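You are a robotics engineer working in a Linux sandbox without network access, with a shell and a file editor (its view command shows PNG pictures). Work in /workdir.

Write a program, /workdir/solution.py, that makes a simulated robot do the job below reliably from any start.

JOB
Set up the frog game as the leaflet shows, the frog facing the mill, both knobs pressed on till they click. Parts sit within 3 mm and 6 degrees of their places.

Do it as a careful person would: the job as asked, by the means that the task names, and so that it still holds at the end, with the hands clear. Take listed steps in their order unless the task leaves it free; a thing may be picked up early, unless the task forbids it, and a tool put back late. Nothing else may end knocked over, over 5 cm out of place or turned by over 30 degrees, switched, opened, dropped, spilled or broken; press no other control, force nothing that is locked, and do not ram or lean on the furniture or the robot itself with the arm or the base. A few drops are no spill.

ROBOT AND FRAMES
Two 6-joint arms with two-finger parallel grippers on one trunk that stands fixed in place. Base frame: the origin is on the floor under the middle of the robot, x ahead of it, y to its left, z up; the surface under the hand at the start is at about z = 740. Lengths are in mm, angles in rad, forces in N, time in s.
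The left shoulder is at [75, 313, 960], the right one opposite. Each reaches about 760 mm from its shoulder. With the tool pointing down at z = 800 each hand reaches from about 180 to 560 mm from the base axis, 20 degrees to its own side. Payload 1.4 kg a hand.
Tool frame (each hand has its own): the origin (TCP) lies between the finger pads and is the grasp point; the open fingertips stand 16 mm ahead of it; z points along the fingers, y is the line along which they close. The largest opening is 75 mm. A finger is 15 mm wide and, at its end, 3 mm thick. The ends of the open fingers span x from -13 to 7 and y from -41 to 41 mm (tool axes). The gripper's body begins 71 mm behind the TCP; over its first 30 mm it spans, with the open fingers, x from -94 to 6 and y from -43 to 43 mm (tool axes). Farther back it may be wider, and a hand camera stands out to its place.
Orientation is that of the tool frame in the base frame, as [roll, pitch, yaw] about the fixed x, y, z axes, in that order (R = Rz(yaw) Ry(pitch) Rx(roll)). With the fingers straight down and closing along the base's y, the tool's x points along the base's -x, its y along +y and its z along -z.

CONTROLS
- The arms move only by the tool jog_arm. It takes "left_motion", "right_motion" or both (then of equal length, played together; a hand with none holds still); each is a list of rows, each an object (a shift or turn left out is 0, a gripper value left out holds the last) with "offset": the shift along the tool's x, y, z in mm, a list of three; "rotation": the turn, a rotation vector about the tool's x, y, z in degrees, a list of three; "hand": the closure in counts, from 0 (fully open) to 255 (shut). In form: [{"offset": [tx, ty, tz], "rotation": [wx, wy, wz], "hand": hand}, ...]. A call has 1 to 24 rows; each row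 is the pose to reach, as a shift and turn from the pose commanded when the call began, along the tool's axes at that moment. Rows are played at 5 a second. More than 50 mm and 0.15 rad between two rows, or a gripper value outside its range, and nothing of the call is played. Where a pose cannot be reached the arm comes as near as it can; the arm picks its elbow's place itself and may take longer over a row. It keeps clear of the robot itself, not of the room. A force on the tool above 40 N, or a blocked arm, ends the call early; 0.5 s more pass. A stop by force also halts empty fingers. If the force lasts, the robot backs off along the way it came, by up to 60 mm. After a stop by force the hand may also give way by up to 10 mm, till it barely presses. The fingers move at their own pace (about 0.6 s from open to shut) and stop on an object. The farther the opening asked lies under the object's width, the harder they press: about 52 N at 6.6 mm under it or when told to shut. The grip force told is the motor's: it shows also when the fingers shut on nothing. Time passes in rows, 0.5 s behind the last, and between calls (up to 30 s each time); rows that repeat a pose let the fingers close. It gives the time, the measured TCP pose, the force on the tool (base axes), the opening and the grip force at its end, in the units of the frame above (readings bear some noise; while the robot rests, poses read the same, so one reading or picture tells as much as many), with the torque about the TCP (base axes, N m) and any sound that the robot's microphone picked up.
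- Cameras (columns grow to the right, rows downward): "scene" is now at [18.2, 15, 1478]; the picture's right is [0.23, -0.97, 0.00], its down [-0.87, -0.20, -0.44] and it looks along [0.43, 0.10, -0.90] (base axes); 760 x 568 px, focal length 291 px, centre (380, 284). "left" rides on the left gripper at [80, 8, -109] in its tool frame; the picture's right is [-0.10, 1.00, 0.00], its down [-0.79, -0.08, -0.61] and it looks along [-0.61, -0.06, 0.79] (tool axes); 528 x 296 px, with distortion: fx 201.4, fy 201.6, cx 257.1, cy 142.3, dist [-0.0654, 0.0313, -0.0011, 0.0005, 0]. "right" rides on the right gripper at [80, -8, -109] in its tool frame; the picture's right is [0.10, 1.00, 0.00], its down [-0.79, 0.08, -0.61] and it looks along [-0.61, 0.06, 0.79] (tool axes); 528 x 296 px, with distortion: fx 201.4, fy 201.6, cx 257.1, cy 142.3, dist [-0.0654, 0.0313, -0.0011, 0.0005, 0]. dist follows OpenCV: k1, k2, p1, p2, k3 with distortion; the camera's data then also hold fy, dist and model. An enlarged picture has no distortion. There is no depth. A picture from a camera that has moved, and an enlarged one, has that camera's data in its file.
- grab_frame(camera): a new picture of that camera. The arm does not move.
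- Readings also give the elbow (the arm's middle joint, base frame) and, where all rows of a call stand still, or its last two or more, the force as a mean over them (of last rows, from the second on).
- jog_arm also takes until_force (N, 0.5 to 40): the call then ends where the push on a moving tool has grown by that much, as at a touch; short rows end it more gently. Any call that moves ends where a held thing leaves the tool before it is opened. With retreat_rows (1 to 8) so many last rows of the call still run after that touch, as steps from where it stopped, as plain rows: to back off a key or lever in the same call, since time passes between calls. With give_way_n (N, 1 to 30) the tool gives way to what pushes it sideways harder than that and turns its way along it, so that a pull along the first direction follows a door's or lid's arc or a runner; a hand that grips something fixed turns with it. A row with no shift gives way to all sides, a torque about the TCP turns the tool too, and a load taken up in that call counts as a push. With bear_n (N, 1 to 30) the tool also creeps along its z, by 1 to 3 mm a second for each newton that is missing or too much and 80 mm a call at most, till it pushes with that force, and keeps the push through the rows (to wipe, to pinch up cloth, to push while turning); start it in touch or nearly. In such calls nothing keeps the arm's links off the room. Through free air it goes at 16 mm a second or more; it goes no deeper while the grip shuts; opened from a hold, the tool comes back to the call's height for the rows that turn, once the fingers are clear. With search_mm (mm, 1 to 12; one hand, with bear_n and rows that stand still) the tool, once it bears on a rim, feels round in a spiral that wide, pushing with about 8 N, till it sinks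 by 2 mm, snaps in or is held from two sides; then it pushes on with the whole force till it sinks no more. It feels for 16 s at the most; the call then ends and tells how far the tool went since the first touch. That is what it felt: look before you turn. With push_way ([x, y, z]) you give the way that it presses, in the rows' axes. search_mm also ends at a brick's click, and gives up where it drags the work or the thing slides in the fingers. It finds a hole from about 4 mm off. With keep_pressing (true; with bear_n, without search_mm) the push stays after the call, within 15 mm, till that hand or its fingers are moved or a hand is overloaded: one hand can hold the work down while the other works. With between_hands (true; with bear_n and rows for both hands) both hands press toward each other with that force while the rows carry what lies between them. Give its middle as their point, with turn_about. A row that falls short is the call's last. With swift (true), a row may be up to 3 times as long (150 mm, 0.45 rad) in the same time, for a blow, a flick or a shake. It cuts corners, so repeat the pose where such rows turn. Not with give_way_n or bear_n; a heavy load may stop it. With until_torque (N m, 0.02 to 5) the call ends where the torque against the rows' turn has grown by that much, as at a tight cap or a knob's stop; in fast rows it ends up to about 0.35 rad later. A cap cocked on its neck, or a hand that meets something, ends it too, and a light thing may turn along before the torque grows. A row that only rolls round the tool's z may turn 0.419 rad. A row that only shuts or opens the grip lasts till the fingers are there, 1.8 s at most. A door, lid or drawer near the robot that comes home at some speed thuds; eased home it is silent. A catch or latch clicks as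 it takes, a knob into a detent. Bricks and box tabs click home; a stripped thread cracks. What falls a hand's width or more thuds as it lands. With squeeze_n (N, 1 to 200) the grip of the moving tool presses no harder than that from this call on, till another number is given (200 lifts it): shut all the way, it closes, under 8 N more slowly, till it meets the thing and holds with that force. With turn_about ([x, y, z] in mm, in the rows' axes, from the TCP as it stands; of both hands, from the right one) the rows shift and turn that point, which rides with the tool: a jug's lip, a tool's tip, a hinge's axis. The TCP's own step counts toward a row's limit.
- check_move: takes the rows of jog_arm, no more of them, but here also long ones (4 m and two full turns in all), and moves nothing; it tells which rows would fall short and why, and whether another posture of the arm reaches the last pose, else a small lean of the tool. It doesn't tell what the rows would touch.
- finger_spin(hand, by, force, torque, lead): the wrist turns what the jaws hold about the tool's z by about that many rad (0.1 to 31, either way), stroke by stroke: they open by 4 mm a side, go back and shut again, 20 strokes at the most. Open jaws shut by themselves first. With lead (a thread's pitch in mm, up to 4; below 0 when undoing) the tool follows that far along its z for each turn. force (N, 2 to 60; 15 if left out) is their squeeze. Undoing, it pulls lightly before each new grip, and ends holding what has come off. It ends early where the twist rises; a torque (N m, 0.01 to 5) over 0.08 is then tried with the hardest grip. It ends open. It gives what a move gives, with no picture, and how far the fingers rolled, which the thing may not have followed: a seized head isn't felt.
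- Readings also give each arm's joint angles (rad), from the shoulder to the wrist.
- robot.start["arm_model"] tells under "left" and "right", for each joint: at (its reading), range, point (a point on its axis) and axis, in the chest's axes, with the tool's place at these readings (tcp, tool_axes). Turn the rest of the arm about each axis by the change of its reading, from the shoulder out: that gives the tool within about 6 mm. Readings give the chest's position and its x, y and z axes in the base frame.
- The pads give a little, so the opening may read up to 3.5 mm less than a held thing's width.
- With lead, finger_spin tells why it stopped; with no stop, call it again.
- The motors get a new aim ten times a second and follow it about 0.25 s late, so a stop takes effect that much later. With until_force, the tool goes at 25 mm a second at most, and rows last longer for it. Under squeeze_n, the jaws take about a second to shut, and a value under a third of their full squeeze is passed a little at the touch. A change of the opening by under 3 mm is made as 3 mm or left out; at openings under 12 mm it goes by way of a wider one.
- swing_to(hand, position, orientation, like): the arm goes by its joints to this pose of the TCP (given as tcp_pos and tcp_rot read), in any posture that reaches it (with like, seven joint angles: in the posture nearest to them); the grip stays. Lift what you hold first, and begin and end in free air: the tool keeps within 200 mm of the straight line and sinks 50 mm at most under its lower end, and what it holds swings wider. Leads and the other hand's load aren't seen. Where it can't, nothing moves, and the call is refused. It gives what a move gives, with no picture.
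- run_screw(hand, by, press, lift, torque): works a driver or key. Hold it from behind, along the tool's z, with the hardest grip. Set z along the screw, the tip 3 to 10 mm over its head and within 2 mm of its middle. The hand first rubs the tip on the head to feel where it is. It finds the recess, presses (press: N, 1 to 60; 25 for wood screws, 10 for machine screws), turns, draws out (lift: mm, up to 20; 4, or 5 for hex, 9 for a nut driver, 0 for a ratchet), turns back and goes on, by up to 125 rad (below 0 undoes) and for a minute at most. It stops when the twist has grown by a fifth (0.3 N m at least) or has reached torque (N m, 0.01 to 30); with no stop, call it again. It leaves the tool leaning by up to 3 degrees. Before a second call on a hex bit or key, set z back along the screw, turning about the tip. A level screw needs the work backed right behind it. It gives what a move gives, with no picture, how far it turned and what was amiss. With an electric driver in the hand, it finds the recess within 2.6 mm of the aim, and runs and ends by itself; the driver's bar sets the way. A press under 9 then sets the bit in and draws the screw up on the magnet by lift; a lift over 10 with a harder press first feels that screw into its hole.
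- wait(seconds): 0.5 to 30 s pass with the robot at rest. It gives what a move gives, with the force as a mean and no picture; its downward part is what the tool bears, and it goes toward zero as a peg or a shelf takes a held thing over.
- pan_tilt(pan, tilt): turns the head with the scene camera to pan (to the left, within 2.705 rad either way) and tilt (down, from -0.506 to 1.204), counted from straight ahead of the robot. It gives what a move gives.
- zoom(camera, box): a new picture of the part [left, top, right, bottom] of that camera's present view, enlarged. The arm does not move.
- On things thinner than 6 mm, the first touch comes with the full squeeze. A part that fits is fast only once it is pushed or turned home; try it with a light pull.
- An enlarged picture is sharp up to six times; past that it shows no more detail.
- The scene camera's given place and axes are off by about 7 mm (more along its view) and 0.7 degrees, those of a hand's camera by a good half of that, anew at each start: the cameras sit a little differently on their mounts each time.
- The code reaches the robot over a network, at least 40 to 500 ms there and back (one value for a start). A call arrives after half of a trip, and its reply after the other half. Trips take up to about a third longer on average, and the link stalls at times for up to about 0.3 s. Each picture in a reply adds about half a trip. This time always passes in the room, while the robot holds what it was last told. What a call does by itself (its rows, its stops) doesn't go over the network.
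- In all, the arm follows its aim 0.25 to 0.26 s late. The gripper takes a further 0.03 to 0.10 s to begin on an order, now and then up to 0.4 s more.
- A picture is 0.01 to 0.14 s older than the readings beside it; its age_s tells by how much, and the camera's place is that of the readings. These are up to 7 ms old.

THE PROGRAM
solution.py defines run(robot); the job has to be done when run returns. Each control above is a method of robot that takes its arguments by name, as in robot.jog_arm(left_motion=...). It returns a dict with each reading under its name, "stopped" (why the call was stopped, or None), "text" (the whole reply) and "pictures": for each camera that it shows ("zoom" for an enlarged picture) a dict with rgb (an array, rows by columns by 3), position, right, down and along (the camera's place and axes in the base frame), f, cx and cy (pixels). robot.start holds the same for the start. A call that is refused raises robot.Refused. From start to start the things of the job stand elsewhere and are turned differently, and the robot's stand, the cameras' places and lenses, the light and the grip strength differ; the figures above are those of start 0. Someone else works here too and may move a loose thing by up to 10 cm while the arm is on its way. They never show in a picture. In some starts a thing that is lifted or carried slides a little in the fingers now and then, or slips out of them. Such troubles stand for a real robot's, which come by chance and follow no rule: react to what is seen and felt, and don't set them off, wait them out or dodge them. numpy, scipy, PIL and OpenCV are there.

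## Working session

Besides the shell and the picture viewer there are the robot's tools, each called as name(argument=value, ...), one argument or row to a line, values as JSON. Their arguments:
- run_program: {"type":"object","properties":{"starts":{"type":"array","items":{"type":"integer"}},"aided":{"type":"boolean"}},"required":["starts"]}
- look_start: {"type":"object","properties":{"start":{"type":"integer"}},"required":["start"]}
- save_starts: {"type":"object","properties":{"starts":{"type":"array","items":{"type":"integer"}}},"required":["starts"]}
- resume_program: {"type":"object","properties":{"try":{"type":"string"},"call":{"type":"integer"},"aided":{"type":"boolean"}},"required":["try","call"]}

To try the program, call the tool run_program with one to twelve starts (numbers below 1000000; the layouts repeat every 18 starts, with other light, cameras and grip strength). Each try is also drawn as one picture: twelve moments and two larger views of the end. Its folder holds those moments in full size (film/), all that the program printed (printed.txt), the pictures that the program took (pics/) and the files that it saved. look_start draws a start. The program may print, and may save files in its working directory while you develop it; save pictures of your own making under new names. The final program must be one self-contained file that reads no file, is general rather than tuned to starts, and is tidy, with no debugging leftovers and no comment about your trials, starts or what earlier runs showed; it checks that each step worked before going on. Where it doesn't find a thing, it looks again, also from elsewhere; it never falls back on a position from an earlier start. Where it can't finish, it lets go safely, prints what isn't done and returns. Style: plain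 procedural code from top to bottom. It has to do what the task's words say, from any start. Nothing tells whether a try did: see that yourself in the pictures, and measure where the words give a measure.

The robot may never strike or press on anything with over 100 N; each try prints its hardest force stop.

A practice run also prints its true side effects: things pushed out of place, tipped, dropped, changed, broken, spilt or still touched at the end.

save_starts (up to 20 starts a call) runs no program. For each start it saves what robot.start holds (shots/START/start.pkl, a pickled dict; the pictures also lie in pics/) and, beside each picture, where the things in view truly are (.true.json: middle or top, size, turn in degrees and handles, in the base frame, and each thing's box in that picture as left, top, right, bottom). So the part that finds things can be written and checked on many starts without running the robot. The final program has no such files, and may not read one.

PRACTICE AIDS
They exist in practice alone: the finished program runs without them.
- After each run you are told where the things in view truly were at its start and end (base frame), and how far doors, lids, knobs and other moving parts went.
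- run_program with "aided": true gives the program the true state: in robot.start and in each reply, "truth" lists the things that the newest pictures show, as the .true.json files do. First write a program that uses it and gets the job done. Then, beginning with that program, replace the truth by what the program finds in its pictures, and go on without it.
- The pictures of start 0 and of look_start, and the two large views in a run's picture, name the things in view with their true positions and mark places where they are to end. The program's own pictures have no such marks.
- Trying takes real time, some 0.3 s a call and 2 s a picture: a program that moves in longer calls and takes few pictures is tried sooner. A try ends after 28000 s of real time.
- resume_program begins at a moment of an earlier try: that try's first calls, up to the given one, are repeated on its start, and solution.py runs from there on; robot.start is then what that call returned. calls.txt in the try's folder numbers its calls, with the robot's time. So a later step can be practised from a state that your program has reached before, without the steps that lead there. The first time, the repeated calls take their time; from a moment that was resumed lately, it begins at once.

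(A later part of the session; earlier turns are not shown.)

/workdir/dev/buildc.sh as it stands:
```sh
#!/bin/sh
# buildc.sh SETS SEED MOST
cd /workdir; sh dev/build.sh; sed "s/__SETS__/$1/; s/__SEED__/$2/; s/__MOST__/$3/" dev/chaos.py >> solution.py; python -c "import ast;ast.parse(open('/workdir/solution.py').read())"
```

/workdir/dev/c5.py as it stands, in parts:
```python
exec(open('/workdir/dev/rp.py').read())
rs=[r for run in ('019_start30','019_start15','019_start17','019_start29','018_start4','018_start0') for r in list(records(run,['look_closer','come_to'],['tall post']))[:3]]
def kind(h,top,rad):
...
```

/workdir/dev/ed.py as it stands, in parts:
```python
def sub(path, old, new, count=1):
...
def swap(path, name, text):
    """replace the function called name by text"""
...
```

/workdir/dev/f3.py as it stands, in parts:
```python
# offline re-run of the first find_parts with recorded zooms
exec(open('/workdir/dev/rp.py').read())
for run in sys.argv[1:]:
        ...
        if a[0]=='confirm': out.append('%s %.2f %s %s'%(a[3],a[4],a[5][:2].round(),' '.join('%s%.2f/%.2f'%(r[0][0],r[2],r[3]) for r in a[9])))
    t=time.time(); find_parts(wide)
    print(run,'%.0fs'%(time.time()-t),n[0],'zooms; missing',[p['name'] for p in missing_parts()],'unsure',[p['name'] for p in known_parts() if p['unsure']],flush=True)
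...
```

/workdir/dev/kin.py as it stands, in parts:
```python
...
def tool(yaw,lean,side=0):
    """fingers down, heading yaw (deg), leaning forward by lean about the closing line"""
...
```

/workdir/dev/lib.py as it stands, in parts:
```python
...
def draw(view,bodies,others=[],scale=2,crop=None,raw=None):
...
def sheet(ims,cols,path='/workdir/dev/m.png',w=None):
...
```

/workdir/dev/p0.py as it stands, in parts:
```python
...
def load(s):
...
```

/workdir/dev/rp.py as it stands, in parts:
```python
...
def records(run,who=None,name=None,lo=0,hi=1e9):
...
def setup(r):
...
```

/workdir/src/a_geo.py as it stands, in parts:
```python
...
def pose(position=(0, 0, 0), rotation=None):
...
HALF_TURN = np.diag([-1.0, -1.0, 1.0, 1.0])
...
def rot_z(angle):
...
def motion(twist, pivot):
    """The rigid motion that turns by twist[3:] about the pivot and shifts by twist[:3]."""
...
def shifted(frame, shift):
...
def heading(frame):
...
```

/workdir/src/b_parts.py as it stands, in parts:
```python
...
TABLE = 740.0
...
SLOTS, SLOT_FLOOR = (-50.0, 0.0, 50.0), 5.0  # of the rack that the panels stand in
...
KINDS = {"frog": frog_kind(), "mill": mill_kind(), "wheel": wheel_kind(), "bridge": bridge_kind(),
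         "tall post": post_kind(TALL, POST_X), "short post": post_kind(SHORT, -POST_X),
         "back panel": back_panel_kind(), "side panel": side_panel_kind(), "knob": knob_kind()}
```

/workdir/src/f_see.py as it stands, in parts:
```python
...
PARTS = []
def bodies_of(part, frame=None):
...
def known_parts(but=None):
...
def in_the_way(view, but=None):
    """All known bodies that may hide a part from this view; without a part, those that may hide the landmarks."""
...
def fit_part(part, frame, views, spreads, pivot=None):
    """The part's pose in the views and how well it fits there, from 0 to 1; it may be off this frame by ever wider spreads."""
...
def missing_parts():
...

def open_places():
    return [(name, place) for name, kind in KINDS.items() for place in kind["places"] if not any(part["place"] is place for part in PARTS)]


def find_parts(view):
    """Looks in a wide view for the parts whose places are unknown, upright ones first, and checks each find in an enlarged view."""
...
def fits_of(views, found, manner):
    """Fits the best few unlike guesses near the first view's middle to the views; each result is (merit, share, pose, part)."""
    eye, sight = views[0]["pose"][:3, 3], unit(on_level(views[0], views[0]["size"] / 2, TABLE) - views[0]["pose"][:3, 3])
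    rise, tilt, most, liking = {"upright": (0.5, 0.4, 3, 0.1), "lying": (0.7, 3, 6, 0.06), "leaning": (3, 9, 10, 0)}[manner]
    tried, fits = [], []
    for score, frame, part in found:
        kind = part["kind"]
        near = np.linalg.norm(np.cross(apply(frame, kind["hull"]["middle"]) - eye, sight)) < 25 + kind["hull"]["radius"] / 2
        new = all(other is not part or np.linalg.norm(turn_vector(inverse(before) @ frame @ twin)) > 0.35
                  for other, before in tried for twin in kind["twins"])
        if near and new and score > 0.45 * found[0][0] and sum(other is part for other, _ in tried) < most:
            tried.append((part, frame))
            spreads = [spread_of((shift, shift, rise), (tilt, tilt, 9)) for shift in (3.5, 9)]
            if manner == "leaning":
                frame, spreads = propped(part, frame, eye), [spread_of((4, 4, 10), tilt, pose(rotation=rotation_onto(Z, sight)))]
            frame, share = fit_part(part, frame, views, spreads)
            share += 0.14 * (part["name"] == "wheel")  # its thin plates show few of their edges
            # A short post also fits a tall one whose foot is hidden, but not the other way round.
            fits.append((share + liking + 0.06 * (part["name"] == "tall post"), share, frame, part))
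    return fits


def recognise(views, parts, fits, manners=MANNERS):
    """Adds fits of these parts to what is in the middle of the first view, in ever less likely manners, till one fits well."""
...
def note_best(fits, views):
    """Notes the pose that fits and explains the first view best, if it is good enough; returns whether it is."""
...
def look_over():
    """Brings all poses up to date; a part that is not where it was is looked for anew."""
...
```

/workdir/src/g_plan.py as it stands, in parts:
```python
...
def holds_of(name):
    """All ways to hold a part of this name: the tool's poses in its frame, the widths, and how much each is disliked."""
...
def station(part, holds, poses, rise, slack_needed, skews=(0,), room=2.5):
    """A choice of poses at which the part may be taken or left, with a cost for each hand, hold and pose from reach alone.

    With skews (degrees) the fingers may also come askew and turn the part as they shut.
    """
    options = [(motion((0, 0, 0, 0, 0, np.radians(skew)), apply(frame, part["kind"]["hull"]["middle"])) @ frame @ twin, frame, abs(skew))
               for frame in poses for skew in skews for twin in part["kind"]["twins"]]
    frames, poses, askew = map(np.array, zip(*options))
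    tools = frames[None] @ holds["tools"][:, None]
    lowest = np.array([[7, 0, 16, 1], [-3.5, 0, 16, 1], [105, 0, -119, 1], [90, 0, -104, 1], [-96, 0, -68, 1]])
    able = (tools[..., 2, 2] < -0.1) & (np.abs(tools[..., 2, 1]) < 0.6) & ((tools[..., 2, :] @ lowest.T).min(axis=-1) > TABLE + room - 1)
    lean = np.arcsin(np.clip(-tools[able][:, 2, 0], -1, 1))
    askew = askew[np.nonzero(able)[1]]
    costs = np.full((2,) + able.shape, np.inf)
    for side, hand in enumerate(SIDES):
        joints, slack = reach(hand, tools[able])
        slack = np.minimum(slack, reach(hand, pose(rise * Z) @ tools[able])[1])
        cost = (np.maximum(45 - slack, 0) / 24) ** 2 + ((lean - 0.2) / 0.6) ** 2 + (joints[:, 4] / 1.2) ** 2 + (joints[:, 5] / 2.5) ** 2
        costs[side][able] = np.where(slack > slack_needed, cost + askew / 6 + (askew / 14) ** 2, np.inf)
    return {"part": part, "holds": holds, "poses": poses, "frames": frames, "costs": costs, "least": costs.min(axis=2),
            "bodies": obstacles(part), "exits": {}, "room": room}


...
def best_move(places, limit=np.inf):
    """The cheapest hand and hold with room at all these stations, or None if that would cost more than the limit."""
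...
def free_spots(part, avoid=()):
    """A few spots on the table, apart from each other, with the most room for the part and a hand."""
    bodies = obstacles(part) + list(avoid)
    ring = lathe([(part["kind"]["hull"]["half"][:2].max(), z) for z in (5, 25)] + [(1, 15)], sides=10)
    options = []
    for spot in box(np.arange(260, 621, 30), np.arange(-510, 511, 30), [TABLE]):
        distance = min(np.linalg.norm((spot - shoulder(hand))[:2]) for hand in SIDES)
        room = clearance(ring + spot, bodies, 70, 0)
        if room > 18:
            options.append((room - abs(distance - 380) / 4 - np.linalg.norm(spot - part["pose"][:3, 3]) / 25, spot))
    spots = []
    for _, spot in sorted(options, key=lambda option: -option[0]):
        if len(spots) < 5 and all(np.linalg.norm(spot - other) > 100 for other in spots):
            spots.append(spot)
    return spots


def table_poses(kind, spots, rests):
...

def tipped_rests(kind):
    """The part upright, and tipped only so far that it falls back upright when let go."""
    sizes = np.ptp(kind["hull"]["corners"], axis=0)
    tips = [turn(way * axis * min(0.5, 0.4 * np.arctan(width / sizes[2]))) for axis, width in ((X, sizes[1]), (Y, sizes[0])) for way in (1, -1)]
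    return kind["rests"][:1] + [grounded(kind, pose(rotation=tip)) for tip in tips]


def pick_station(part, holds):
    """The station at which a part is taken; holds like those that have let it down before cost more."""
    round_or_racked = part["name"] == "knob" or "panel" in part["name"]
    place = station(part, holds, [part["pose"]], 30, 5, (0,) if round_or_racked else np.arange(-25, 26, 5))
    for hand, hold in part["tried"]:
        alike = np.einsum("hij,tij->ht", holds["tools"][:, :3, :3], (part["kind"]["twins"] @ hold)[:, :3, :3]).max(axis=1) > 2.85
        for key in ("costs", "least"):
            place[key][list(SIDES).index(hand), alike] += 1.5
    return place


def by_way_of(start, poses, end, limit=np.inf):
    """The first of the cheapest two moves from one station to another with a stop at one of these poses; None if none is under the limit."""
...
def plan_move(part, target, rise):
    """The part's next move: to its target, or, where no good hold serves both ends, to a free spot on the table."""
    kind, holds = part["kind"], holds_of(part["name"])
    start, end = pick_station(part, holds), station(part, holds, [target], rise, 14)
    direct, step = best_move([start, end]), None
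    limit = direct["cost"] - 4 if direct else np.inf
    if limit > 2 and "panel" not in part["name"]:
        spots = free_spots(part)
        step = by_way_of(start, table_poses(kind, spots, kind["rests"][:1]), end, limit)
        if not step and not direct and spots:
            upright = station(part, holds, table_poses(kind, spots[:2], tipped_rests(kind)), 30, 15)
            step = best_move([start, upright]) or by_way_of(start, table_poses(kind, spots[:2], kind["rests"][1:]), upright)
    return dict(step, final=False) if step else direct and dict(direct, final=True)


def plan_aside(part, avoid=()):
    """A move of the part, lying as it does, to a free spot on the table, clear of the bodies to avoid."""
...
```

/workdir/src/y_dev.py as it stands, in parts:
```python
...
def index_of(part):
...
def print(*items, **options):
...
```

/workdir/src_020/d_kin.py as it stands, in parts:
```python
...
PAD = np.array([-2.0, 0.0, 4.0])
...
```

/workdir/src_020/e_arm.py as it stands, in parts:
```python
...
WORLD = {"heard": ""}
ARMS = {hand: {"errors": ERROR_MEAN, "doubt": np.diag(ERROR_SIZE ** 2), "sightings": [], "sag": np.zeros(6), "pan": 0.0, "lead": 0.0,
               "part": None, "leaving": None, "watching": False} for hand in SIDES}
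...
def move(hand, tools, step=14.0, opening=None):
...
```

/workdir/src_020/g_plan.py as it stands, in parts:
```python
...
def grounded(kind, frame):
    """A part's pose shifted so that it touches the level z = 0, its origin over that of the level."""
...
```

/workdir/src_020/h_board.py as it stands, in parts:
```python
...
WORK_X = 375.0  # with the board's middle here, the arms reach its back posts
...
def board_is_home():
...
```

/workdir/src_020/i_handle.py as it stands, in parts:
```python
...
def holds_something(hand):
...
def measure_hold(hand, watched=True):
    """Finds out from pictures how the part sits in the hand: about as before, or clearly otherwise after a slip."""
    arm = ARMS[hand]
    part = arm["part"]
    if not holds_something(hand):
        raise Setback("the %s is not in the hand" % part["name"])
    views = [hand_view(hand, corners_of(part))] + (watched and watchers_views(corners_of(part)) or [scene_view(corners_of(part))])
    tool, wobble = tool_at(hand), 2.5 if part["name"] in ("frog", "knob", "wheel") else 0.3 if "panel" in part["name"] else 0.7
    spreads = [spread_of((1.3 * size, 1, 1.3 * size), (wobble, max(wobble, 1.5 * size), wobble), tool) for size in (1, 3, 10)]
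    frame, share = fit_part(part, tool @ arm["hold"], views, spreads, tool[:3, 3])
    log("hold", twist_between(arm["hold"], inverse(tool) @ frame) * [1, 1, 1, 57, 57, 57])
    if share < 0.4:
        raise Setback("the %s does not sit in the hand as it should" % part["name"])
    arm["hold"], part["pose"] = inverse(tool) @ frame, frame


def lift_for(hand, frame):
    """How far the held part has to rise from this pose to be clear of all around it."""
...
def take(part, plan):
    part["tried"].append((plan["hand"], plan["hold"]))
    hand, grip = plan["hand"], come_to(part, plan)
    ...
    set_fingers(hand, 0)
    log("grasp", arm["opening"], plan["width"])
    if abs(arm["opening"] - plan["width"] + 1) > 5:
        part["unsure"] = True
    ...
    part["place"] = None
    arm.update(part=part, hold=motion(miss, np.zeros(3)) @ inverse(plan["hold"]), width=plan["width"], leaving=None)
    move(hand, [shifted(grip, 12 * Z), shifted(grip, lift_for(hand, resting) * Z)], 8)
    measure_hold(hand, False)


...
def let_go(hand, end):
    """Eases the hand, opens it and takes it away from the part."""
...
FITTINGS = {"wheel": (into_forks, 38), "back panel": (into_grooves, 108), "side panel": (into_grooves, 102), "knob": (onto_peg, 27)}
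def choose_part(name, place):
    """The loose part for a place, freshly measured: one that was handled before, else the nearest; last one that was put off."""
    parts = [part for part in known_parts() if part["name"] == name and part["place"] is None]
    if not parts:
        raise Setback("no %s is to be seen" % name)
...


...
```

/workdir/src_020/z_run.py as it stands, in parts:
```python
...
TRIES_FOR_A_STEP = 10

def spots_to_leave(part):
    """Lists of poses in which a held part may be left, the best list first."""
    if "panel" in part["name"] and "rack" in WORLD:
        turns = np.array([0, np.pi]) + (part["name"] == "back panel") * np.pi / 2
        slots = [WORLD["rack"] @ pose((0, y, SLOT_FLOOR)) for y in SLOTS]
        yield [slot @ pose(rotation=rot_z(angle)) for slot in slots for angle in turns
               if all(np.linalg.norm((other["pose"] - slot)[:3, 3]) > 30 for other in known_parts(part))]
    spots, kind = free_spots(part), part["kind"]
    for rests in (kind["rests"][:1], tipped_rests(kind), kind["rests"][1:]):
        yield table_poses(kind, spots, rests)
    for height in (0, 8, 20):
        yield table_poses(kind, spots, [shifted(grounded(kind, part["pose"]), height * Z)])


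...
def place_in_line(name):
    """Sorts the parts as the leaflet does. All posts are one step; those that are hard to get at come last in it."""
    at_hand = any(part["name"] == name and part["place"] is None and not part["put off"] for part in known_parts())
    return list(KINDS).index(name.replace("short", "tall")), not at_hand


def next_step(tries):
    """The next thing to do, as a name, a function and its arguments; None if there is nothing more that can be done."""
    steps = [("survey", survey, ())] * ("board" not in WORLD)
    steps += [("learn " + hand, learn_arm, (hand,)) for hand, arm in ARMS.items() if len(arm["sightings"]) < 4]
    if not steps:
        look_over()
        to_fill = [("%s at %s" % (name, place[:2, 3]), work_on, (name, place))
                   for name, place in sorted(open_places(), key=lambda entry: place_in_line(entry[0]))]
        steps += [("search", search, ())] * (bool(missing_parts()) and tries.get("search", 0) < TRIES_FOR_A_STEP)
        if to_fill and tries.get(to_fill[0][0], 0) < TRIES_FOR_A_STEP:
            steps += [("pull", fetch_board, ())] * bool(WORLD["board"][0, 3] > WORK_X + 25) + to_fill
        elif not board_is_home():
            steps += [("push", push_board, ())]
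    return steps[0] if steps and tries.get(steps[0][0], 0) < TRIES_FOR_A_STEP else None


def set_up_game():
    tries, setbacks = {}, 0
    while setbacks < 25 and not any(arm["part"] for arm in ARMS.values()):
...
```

```bash
cd /workdir && cat > /tmp/d.py <<'E'
src=open('/workdir/dev/f3.py').read()
src=src.replace("    t=time.time(); find_parts(wide)","""    nb=note_best; fo=fits_of
    def fits_of(views,found,manner):
        r=fo(views,found,manner)
        if found and 'post' in found[0][2]['name']: print('found',[(f[2]['name'][0],round(f[0]),f[1][:2,3].round().tolist(),round(np.degrees(heading(f[1])))) for f in found[:1]+[f for f in found if f[2]['name'][0]!=found[0][2]['name'][0]][:2]],'->',[(f[3]['name'][0],round(f[1],2),f[2][:2,3].round().tolist()) for f in r])
        return r
    t=time.time(); find_parts(wide)""")
import sys
sys.argv=['x','018_start4']
exec(src)
E
python /tmp/d.py | cut -c1-330 | head -8
```

```text
found [('t', 242, [519.0, 407.0], -150), ('s', 180, [378.0, 346.0], -105), ('s', 178, [378.0, 346.0], -180)] -> [('t', np.float64(0.55), [517.0, 407.0]), ('t', np.float64(0.49), [517.0, 408.0]), ('t', np.float64(0.32), [519.0, 403.0])]
found [('t', 283, [519.0, 409.0], -135), ('s', 188, [517.0, 408.0], -135), ('s', 185, [517.0, 406.0], -150)] -> [('t', np.float64(0.49), [517.0, 408.0]), ('t', np.float64(0.58), [518.0, 407.0]), ('t', np.float64(0.35), [514.0, 412.0])]
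found [('t', 188, [773.0, 354.0], -150), ('s', 180, [378.0, 346.0], -105), ('s', 178, [378.0, 346.0], -180)] -> [('t', np.float64(0.48), [773.0, 354.0]), ('t', np.float64(0.91), [775.0, 354.0]), ('t', np.float64(0.5), [776.0, 354.0]), ('s', np.float64(0.57), [777.0, 358.0]), ('s', np.float64(0.72), [777.0, 355.0]), ('s', np.floa
found [('s', 180, [378.0, 346.0], -105)] -> [('s', np.float64(0.94), [377.0, 346.0]), ('s', np.float64(0.94), [377.0, 346.0]), ('s', np.float64(0.94), [377.0, 346.0])]
found [('s', 109, [364.0, -259.0], -150)] -> [('s', np.float64(0.29), [364.0, -259.0]), ('s', np.float64(0.28), [361.0, -256.0]), ('s', np.float64(0.27), [363.0, -257.0])]
found [('s', 136, [363.0, -261.0], -150)] -> [('s', np.float64(0.3), [365.0, -262.0]), ('s', np.float64(0.26), [363.0, -259.0]), ('s', np.float64(0.26), [363.0, -259.0])]
found [('s', 106, [599.0, 473.0], -150)] -> [('s', np.float64(0.89), [598.0, 472.0]), ('s', np.float64(0.65), [595.0, 472.0]), ('s', np.float64(0.89), [597.0, 472.0])]
018_start4 11s 15 zooms; missing [] unsure ['tall post']
```

```bash
cd /workdir && sed -i 's|< 25 + kind\["hull"\]\["radius"\] / 2|< 35 + kind["hull"]["radius"] / 2|' src/f_see.py && python /tmp/d.py | cut -c1-330 | sed -n '1,2p;$p'; python dev/pd.py 020 panel | head -20
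```

```text
found [('t', 242, [519.0, 407.0], -150), ('s', 180, [378.0, 346.0], -105), ('s', 178, [378.0, 346.0], -180)] -> [('t', np.float64(0.55), [517.0, 407.0]), ('t', np.float64(0.49), [517.0, 408.0]), ('t', np.float64(0.32), [519.0, 403.0])]
found [('t', 283, [519.0, 409.0], -135), ('s', 188, [517.0, 408.0], -135), ('s', 185, [517.0, 406.0], -150)] -> [('t', np.float64(0.49), [517.0, 408.0]), ('t', np.float64(0.58), [518.0, 407.0]), ('t', np.float64(0.35), [514.0, 412.0])]
   short post 0.89 [598. 472.] s0.89/-0.00 s0.65/-0.28
```

```bash
cd /workdir && sed -i "s|        r=fo(views,found,manner)|        r=fo(views,found,manner); eye=views[0]['pose'][:3,3]; sight=unit(on_level(views[0], views[0]['size'] / 2, TABLE) - eye); found and 'post' in found[0][2]['name'] and print([(f[2]['name'][0],round(f[0]),round(np.linalg.norm(np.cross(apply(f[1],f[2]['kind']['hull']['middle'])-eye,sight)))) for f in found[:16]], views[0]['f'])|" /tmp/d.py && python /tmp/d.py | cut -c1-330 | sed -n '1p;3p'
```

```text
[('t', 242, 38), ('t', 242, 37), ('t', 214, 37), ('t', 208, 38), ('t', 193, 38), ('t', 191, 38), ('t', 188, 217), ('t', 185, 217), ('s', 180, 166), ('s', 178, 166), ('t', 172, 217), ('s', 169, 166), ('s', 166, 56), ('s', 166, 169), ('s', 165, 56), ('t', 162, 214)] 1772.3
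[('t', 283, 38), ('t', 279, 39), ('t', 242, 40), ('t', 241, 38), ('t', 219, 40), ('t', 218, 38), ('t', 189, 220), ('s', 188, 57), ('t', 185, 220), ('s', 185, 58), ('t', 184, 222), ('t', 184, 226), ('t', 183, 223), ('t', 176, 220), ('s', 165, 56), ('s', 161, 58)] 1772.3
```

```bash
cd /workdir && cat > dev/f4.py <<'E'
# recognise on recorded zooms: f4.py run:call:name ...
exec(open('/workdir/dev/rp.py').read())
ims=[]
for a in sys.argv[1:]:
    run,call,name=a.split(':'); run='020_start'+run if '_' not in run else run; name=name.replace('_',' ')
    rs=[r for r in records(run,None,None,int(call)-1,int(call)+40) if name in r['name'] and r['who'] in ('confirm','fits_of')]
    if not rs: print(a,'none'); continue
    r=rs[0]; part,views=setup(r); part['pose']=None
    lost=list({p['name']:p for p in missing_parts() if p['kind']['colour']==part['kind']['colour']}.values())
    out=[]
    def log(*x): out.append(x)
    t=time.time(); fits=recognise(views,lost,[]); ok=note_best(fits,views)
    if out:
        x=out[-1]; print(a,r['call'],'%.0fs'%(time.time()-t),ok,x[3],'%.2f'%x[4],x[5].round(),'up',(x[7]).round(),[(q[0],q[1].round().tolist(),round(float(q[2]),2),round(float(q[3]),2)) for q in x[9]])
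        merits=max(fits,key=lambda f:-np.linalg.norm(f[2][:3,3]-x[5]))
        im=draw(views[0],bodies_of(merits[3],merits[2]),in_the_way(views[0],merits[3]),1)
    else: print(a,'no fits'); im=draw(views[0],[],[],1)
    cv2.putText(im,a,(5,30),0,1,(0,0,255),2); ims.append(im)
sheet(ims,4,w=400)
E
timeout 580 python dev/f4.py 9:227:frog 9:286:frog 9:341:frog 9:369:frog 9:506:frog 11:299:frog 4:822:knob 10:808:knob 2>&1 | cut -c1-220
```

```text
9:227:frog 226 18s True frog 0.64 [562. -90. 783.] up [-6. -4. -7.] [('frog', [-6.0, -4.0, -7.0], 0.64, -0.0), ('frog', [-7.0, -1.0, -7.0], 0.37, -0.24)]
9:286:frog 285 14s True frog 0.78 [ 578. -116.  786.] up [-6.  3. -7.] [('frog', [-6.0, 3.0, -7.0], 0.78, -0.0), ('frog', [-6.0, 3.0, -7.0], 0.78, -0.0)]
9:341:frog 341 16s True frog 0.75 [ 363. -500.  788.] up [-6.  3. -7.] [('frog', [-6.0, 3.0, -7.0], 0.74, -0.01), ('frog', [-6.0, 3.0, -7.0], 0.73, -0.01)]
9:369:frog 368 19s True frog 0.74 [ 366. -504.  782.] up [-6.  3. -7.] [('frog', [-6.0, 3.0, -7.0], 0.73, -0.01), ('frog', [-6.0, 3.0, -7.0], 0.73, -0.01)]
9:506:frog none
11:299:frog 305 13s True frog 0.83 [ 601. -117.  789.] up [-6. -4. -7.] [('frog', [-6.0, -4.0, -7.0], 0.83, -0.0), ('frog', [-6.0, -4.0, -7.0], 0.83, -0.0)]
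4:822:knob 822 1s True knob 0.91 [ 549. -390.  751.] up [10.  0.  1.] [('knob', [9.0, 1.0, -3.0], 0.74, -0.18), ('knob', [3.0, 1.0, -9.0], 0.7, -0.23)]
10:808:knob 808 1s True knob 0.94 [ 567. -331.  769.] up [  3.   1. -10.] [('knob', [10.0, -0.0, 1.0], 0.93, -0.01), ('knob', [2.0, 1.0, -10.0], 0.84, -0.11)]
```

View /workdir/dev/m.png

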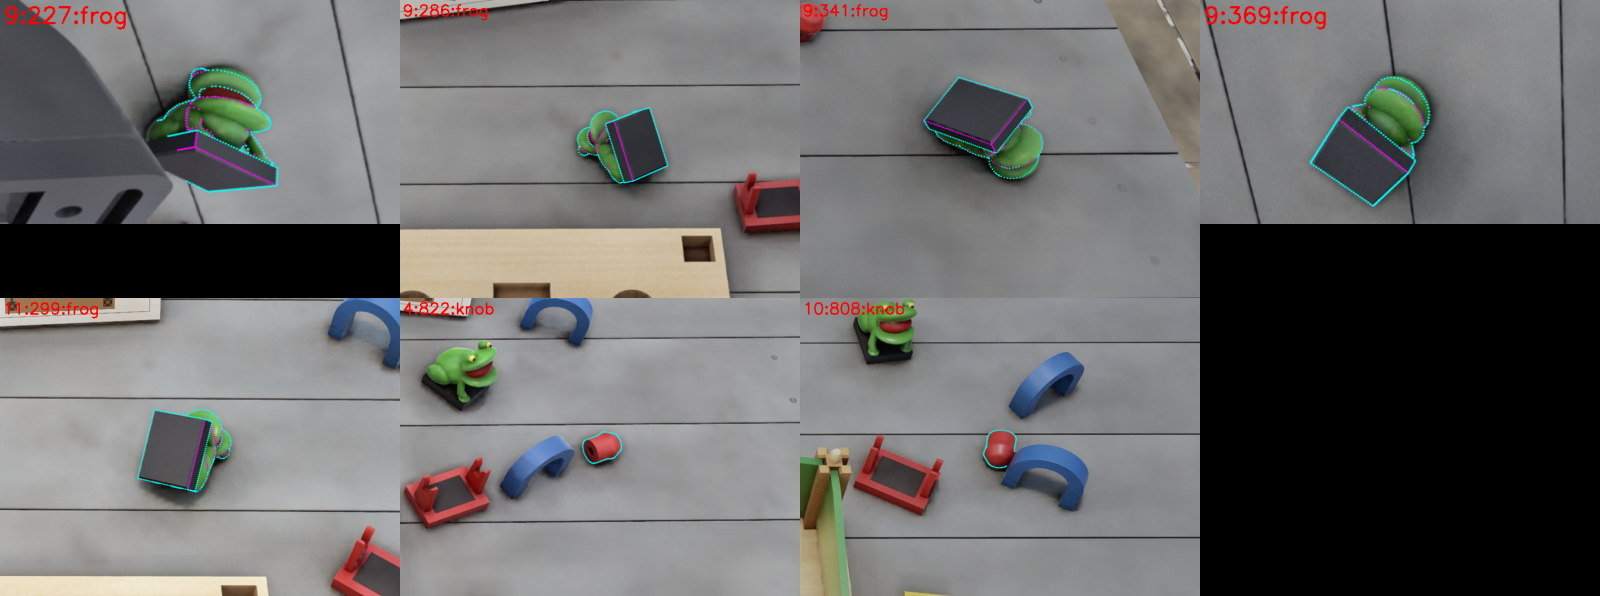

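```bash
cd /workdir && export OMP_NUM_THREADS=1; timeout 580 python dev/f4.py 0:314:panel 1:285:panel 3:382:panel 3:440:panel 4:290:panel 4:457:panel 7:311:panel 7:436:panel 10:591:panel 2>&1 | cut -c1-220
```

```text
0:314:panel 314 5s True back panel 0.89 [508. 157. 753.] up [-7. -0.  7.] [('back ', [9.0, 1.0, 5.0], 0.56, -0.34), ('back ', [6.0, -1.0, 8.0], 0.52, -0.37)]
1:285:panel 285 6s True back panel 0.92 [483. 150. 778.] up [-9. -1.  3.] [('back ', [9.0, 1.0, 3.0], 0.92, -0.0), ('back ', [9.0, 1.0, 3.0], 0.91, -0.0)]
3:382:panel 382 10s True side panel 0.75 [525. 222. 776.] up [ 1. -5.  9.] [('side ', [2.0, 5.0, -8.0], 0.75, -0.01), ('side ', [2.0, 5.0, -8.0], 0.74, -0.02)]
3:440:panel 440 1s True side panel 0.93 [561. 252. 743.] up [ 0. 10. -0.] [('side ', [-0.0, -10.0, 0.0], 0.76, -0.19), ('side ', [-0.0, 10.0, -0.0], 0.61, -0.32)]
4:290:panel 290 5s True back panel 0.77 [443. 290. 744.] up [10.  1. -0.] [('back ', [-10.0, -1.0, -0.0], 0.77, -0.0), ('back ', [10.0, 1.0, -0.0], 0.78, -0.04)]
4:457:panel 457 6s True side panel 0.87 [514.  43. 778.] up [-3. 10. -0.] [('side ', [-3.0, 10.0, -0.0], 0.87, -0.0), ('side ', [-1.0, 10.0, -1.0], 0.77, -0.04)]
7:311:panel 311 5s True back panel 0.77 [467. 281. 744.] up [10.  1. -0.] [('back ', [-10.0, -1.0, -0.0], 0.77, -0.0), ('back ', [10.0, 1.0, -0.0], 0.82, -0.0)]
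7:436:panel 436 7s True side panel 0.94 [529. 137. 748.] up [-0. -9.  4.] [('side ', [0.0, -10.0, 1.0], 0.67, -0.22), ('side ', [-1.0, 10.0, -1.0], 0.67, -0.25)]
10:591:panel 591 7s True side panel 0.89 [522. 146. 745.] up [-0. -8.  5.] [('side ', [-0.0, -8.0, 6.0], 0.89, -0.0), ('side ', [-0.0, -8.0, 5.0], 0.89, -0.0)]
```

View /workdir/dev/m.png

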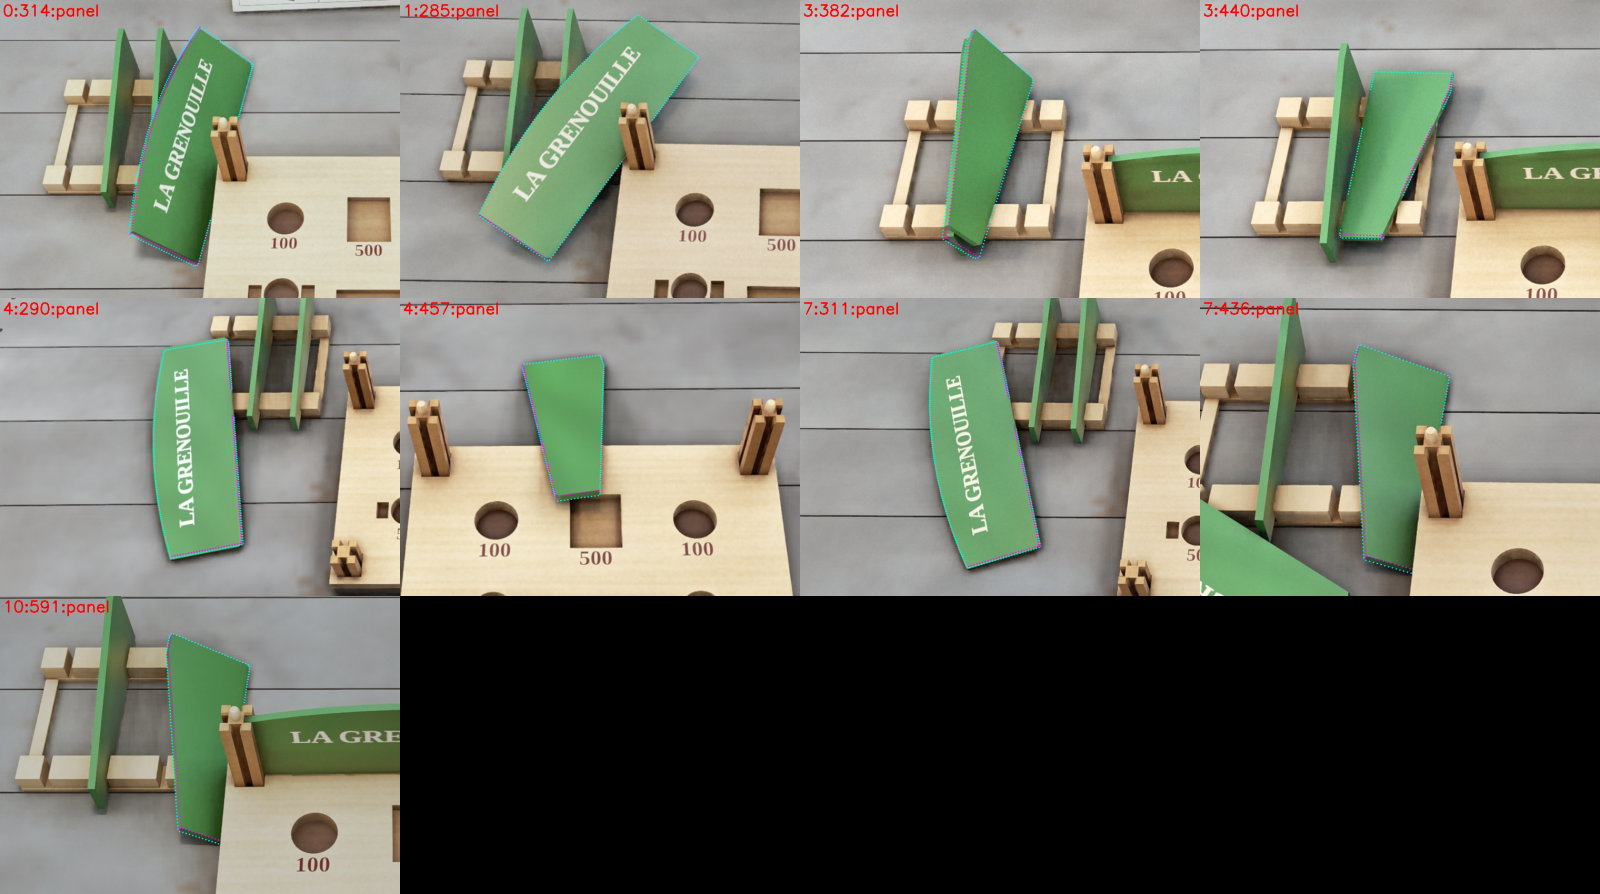

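```bash
cd /workdir && cat > /tmp/e.py <<'E'
exec(open('/workdir/dev/ed.py').read())
sub('i_handle.py','''    frame, share = fit_part(part, tool @ arm["hold"], views, spreads, tool[:3, 3])
''','''    frame, share = fit_part(part, tool @ arm["hold"], views, spreads, tool[:3, 3])
    for swing in (-0.5, 0.5, -1, 1, -1.5, 1.5) if share < 0.5 else ():
        swung = tool @ motion((0, 0, 0, 0, swing, 0), PAD) @ arm["hold"]
        other, other_share = fit_part(part, swung, views, spreads[2:], tool[:3, 3])
        if other_share > max(0.55, share + 0.05):
            frame, share = other, other_share
''')
sub('i_handle.py','''    if abs(arm["opening"] - plan["width"] + 1) > 5:''','''    if not -4.5 < arm["opening"] - plan["width"] < 6.5:''')
sub('i_handle.py','''width=plan["width"], leaving=None)
    move(hand, [shifted(grip, 12 * Z), shifted(grip, lift_for(hand, resting) * Z)], 8)
    measure_hold(hand, False)
''','''leaving=None,
               width=max(plan["width"], arm["opening"]))
    move(hand, [shifted(grip, 12 * Z), shifted(grip, lift_for(hand, resting) * Z)], 8)
    try:
        measure_hold(hand, False)
    except Setback:
        if holds_something(hand):
            move(hand, [shifted(grip, 3 * Z)], 5)
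            let_go(hand, plan["ends"][0])
            part["pose"] = None
        raise
''')
sub('g_plan.py','''np.linalg.norm(spot - part["pose"][:3, 3]) / 25, spot))''','''np.linalg.norm(spot - part["pose"][:3, 3]) / 12, spot))''')
sub('g_plan.py','''    able = (tools[..., 2, 2] < -0.1) & (np.abs(tools[..., 2, 1]) < 0.6) & ((tools[..., 2, :] @ lowest.T).min(axis=-1) > TABLE + room - 1)
''','''    able = (tools[..., 2, 2] < -0.1) & (np.abs(tools[..., 2, 1]) < (0.95 if "panel" in part["name"] else 0.6))
    able &= (tools[..., 2, :] @ lowest.T).min(axis=-1) > TABLE + room - 1
''')
sub('g_plan.py','''    place = station(part, holds, [part["pose"]], 30, 5, (0,) if round_or_racked else np.arange(-25, 26, 5))''',
'''    poses = [part["pose"]] + [part["pose"] @ HALF_TURN] * bool(part["name"] == "back panel" and part["pose"][2, 2] < 0.98)
    place = station(part, holds, poses, 30, 5, (0,) if round_or_flat else np.arange(-25, 26, 5))''')
sub('g_plan.py','round_or_racked =','round_or_flat =')
sub('g_plan.py','''def tipped_rests(kind):''','''def rack_poses(part):
    """A panel's poses in the rack's free slots."""
    slots = [WORLD["rack"] @ pose((0, y, SLOT_FLOOR)) for y in SLOTS if "rack" in WORLD]
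    return [slot @ pose(rotation=rot_z(angle + (part["name"] == "back panel") * np.pi / 2)) for slot in slots for angle in (0, np.pi)
            if all(np.linalg.norm((other["pose"] - slot)[:3, 3]) > 30 for other in known_parts(part))]


def tipped_rests(kind):''')
sub('g_plan.py','''    if limit > 2 and "panel" not in part["name"]:
        spots''','''    if "panel" in part["name"]:
        step = part["pose"][2, 2] < 0.98 and by_way_of(start, rack_poses(part), end, limit)
    elif limit > 2:
        spots''')
swap('z_run.py','spots_to_leave','''
def spots_to_leave(part):
    """Lists of poses in which a held part may be left, the best list first."""
    if "panel" in part["name"]:
        yield rack_poses(part)
    spots, kind = free_spots(part), part["kind"]
    for rests in (kind["rests"][:1], tipped_rests(kind), kind["rests"][1:]):
        yield table_poses(kind, spots, rests)
    for height in (0, 8, 20):
        yield table_poses(kind, spots, [shifted(grounded(kind, part["pose"]), height * Z)])
''')
swap('z_run.py','next_step','''
def next_step(tries):
    """The next thing to do, as a name, a function and its arguments; None if there is nothing more that can be done."""
    steps = [("survey", survey, ())] * ("board" not in WORLD)
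    steps += [("learn " + hand, learn_arm, (hand,)) for hand, arm in ARMS.items() if len(arm["sightings"]) < 4]
    if not steps:
        look_over()
        places = sorted(open_places(), key=lambda entry: place_in_line(entry[0]))
        to_fill = [("%s at %s" % (name, place[:2, 3]), work_on, (name, place)) for name, place in places]
        lost = "search for " + ", ".join(part["name"] for part in missing_parts())
        if missing_parts() and tries.get(lost, 0) < (2 if not places or loose_parts(places[0][0]) else TRIES_FOR_A_STEP):
            steps += [(lost, search, ())]
        if to_fill and tries.get(to_fill[0][0], 0) < TRIES_FOR_A_STEP:
            steps += [("pull", fetch_board, ())] * bool(WORLD["board"][0, 3] > WORK_X + 25) + to_fill
        elif not board_is_home():
            steps += [("push", push_board, ())]
    return steps[0] if steps and tries.get(steps[0][0], 0) < TRIES_FOR_A_STEP else None
''')
sub('z_run.py','''    at_hand = any(part["name"] == name and part["place"] is None and not part["put off"] for part in known_parts())
    return list(KINDS).index(name.replace("short", "tall")), not at_hand''','''    return list(KINDS).index(name.replace("short", "tall")), all(part["put off"] for part in loose_parts(name))''')
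sub('f_see.py','''def open_places():''','''def loose_parts(name):
    return [part for part in known_parts() if part["name"] == name and part["place"] is None]


def open_places():''')
sub('i_handle.py','''    parts = [part for part in known_parts() if part["name"] == name and part["place"] is None]
''','''    parts = loose_parts(name)
''')
E
python /tmp/e.py; grep -n "PAD =" src/*.py; cat > dev/f5.py <<'E'
# recognise on recorded zooms, then plan: f5.py run:call:name ...
exec(open('/workdir/dev/rp.py').read())
for a in sys.argv[1:]:
    run,call,name=a.split(':'); run='020_start'+run if '_' not in run else run; name=name.replace('_',' ')
    rs=[r for r in records(run,None,None,int(call)-1,int(call)+40) if name in r['name'] and r['who'] in ('confirm','fits_of')]
    r=rs[0]; part,views=setup(r); part['pose']=None
    lost=list({p['name']:p for p in missing_parts() if p['kind']['colour']==part['kind']['colour']}.values())
    def log(*x): pass
    key='/tmp/rec_%s.pkl'%a.replace(':','_')
    if os.path.exists(key): k,f=pickle.load(open(key,'rb')); part=PARTS[k]; part['pose']=f
    else:
        note_best(recognise(views,lost,[]),views); part=[p for p in lost if p['pose'] is not None][0]; pickle.dump((index_of(part),part['pose']),open(key,'wb'))
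    part['tried']=[]
    place=[p for n,p in open_places() if n==part['name']][0]; t=time.time()
    plan=plan_move(part,WORLD['board']@place,FITTINGS.get(part['name'],(0,35))[1])
    pick=best_move([pick_station(part,holds_of(part['name']))])
    print(a,part['name'],'up',(part['pose'][2,:3]*10).round(),'%.0fs'%(time.time()-t),plan and (plan['hand'],round(plan['cost'],1),plan['final'],plan['hold'][:3,3].round(),(plan['hold'][:3,2]*10).round(),(plan['ends'][1]['frame'][2,:3]*10).round()),'pick',pick and round(pick['cost'],1),flush=True)
E
export OMP_NUM_THREADS=1; timeout 580 python dev/f5.py 0:314:panel 1:285:panel 3:382:panel 3:440:panel 4:457:panel 7:436:panel 10:591:panel 9:286:frog 9:341:frog 11:299:frog 4:822:knob 10:808:knob 2>&1 | sed 's/array//g;s/np.float64//' | cut -c1-220
```

```text
src/d_kin.py:109:PAD = np.array([-2.0, 0.0, 4.0])
0:314:panel back panel up [-7. -0.  7.] 2s ('left', (5.6), True, ([-0., 88., 79.]), ([ 0., -6., -8.]), ([ 0.,  0., 10.])) pick 3.0
1:285:panel back panel up [-9. -1.  3.] 1s ('left', (10.6), True, ([-0., 89., 79.]), ([ 0., -7., -7.]), ([ 0.,  0., 10.])) pick 4.6
3:382:panel side panel up [ 1. -5.  9.] 1s ('left', (11.6), True, ([30.,  0., 61.]), ([ 8.,  0., -6.]), ([ 0.,  0., 10.])) pick 6.0
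3:440:panel side panel up [ 0. 10. -0.] 0s None pick None
4:457:panel side panel up [-3. 10. -0.] 0s None pick None
7:436:panel side panel up [-0. -9.  4.] 0s None pick None
10:591:panel side panel up [-0. -8.  5.] 0s None pick None
9:286:frog frog up [-6.  3. -7.] 1s ('right', (8.8), False, ([ 0.,  0., 20.]), ([ 2.,  0., 10.]), ([-7.,  0., -7.])) pick 4.9
9:341:frog frog up [-6.  3. -7.] 1s ('right', (2.3), False, ([-9.,  0., 24.]), ([ 7., -0.,  7.]), ([-7.,  0., -7.])) pick 1.9
11:299:frog frog up [-6. -4. -7.] 1s None pick 8.3
4:822:knob knob up [10.  0.  1.] 1s ('right', (12.0), True, ([-11.,   0.,  18.]), ([10.,  0., -2.]), ([ 0.,  0., 10.])) pick 4.0
10:808:knob knob up [  3.   1. -10.] 9s ('right', (16.9), False, ([ 7., -0., 10.]), ([-8.,  0.,  6.]), ([10.,  0.,  1.])) pick 4.8
```

```bash
cd /workdir && cat > /tmp/e.py <<'E'
exec(open('/workdir/dev/ed.py').read())
sub('g_plan.py','''table_poses(kind, spots[:2], kind["rests"][1:]), upright)
''','''table_poses(kind, spots[:2], kind["rests"][1:]), upright)
            step = step or part["put off"] and plan_aside(part)
''')
E
python /tmp/e.py; rm -rf src_021; cp -r src src_021; sh dev/buildc.sh "[['frog','mill','wheel','bridge'],['tall post','short post','knob'],['.tall post','.short post','back panel','side panel'],['frog','.tall post','knob']]" 1 8
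```

```text
2551 solution.py
```

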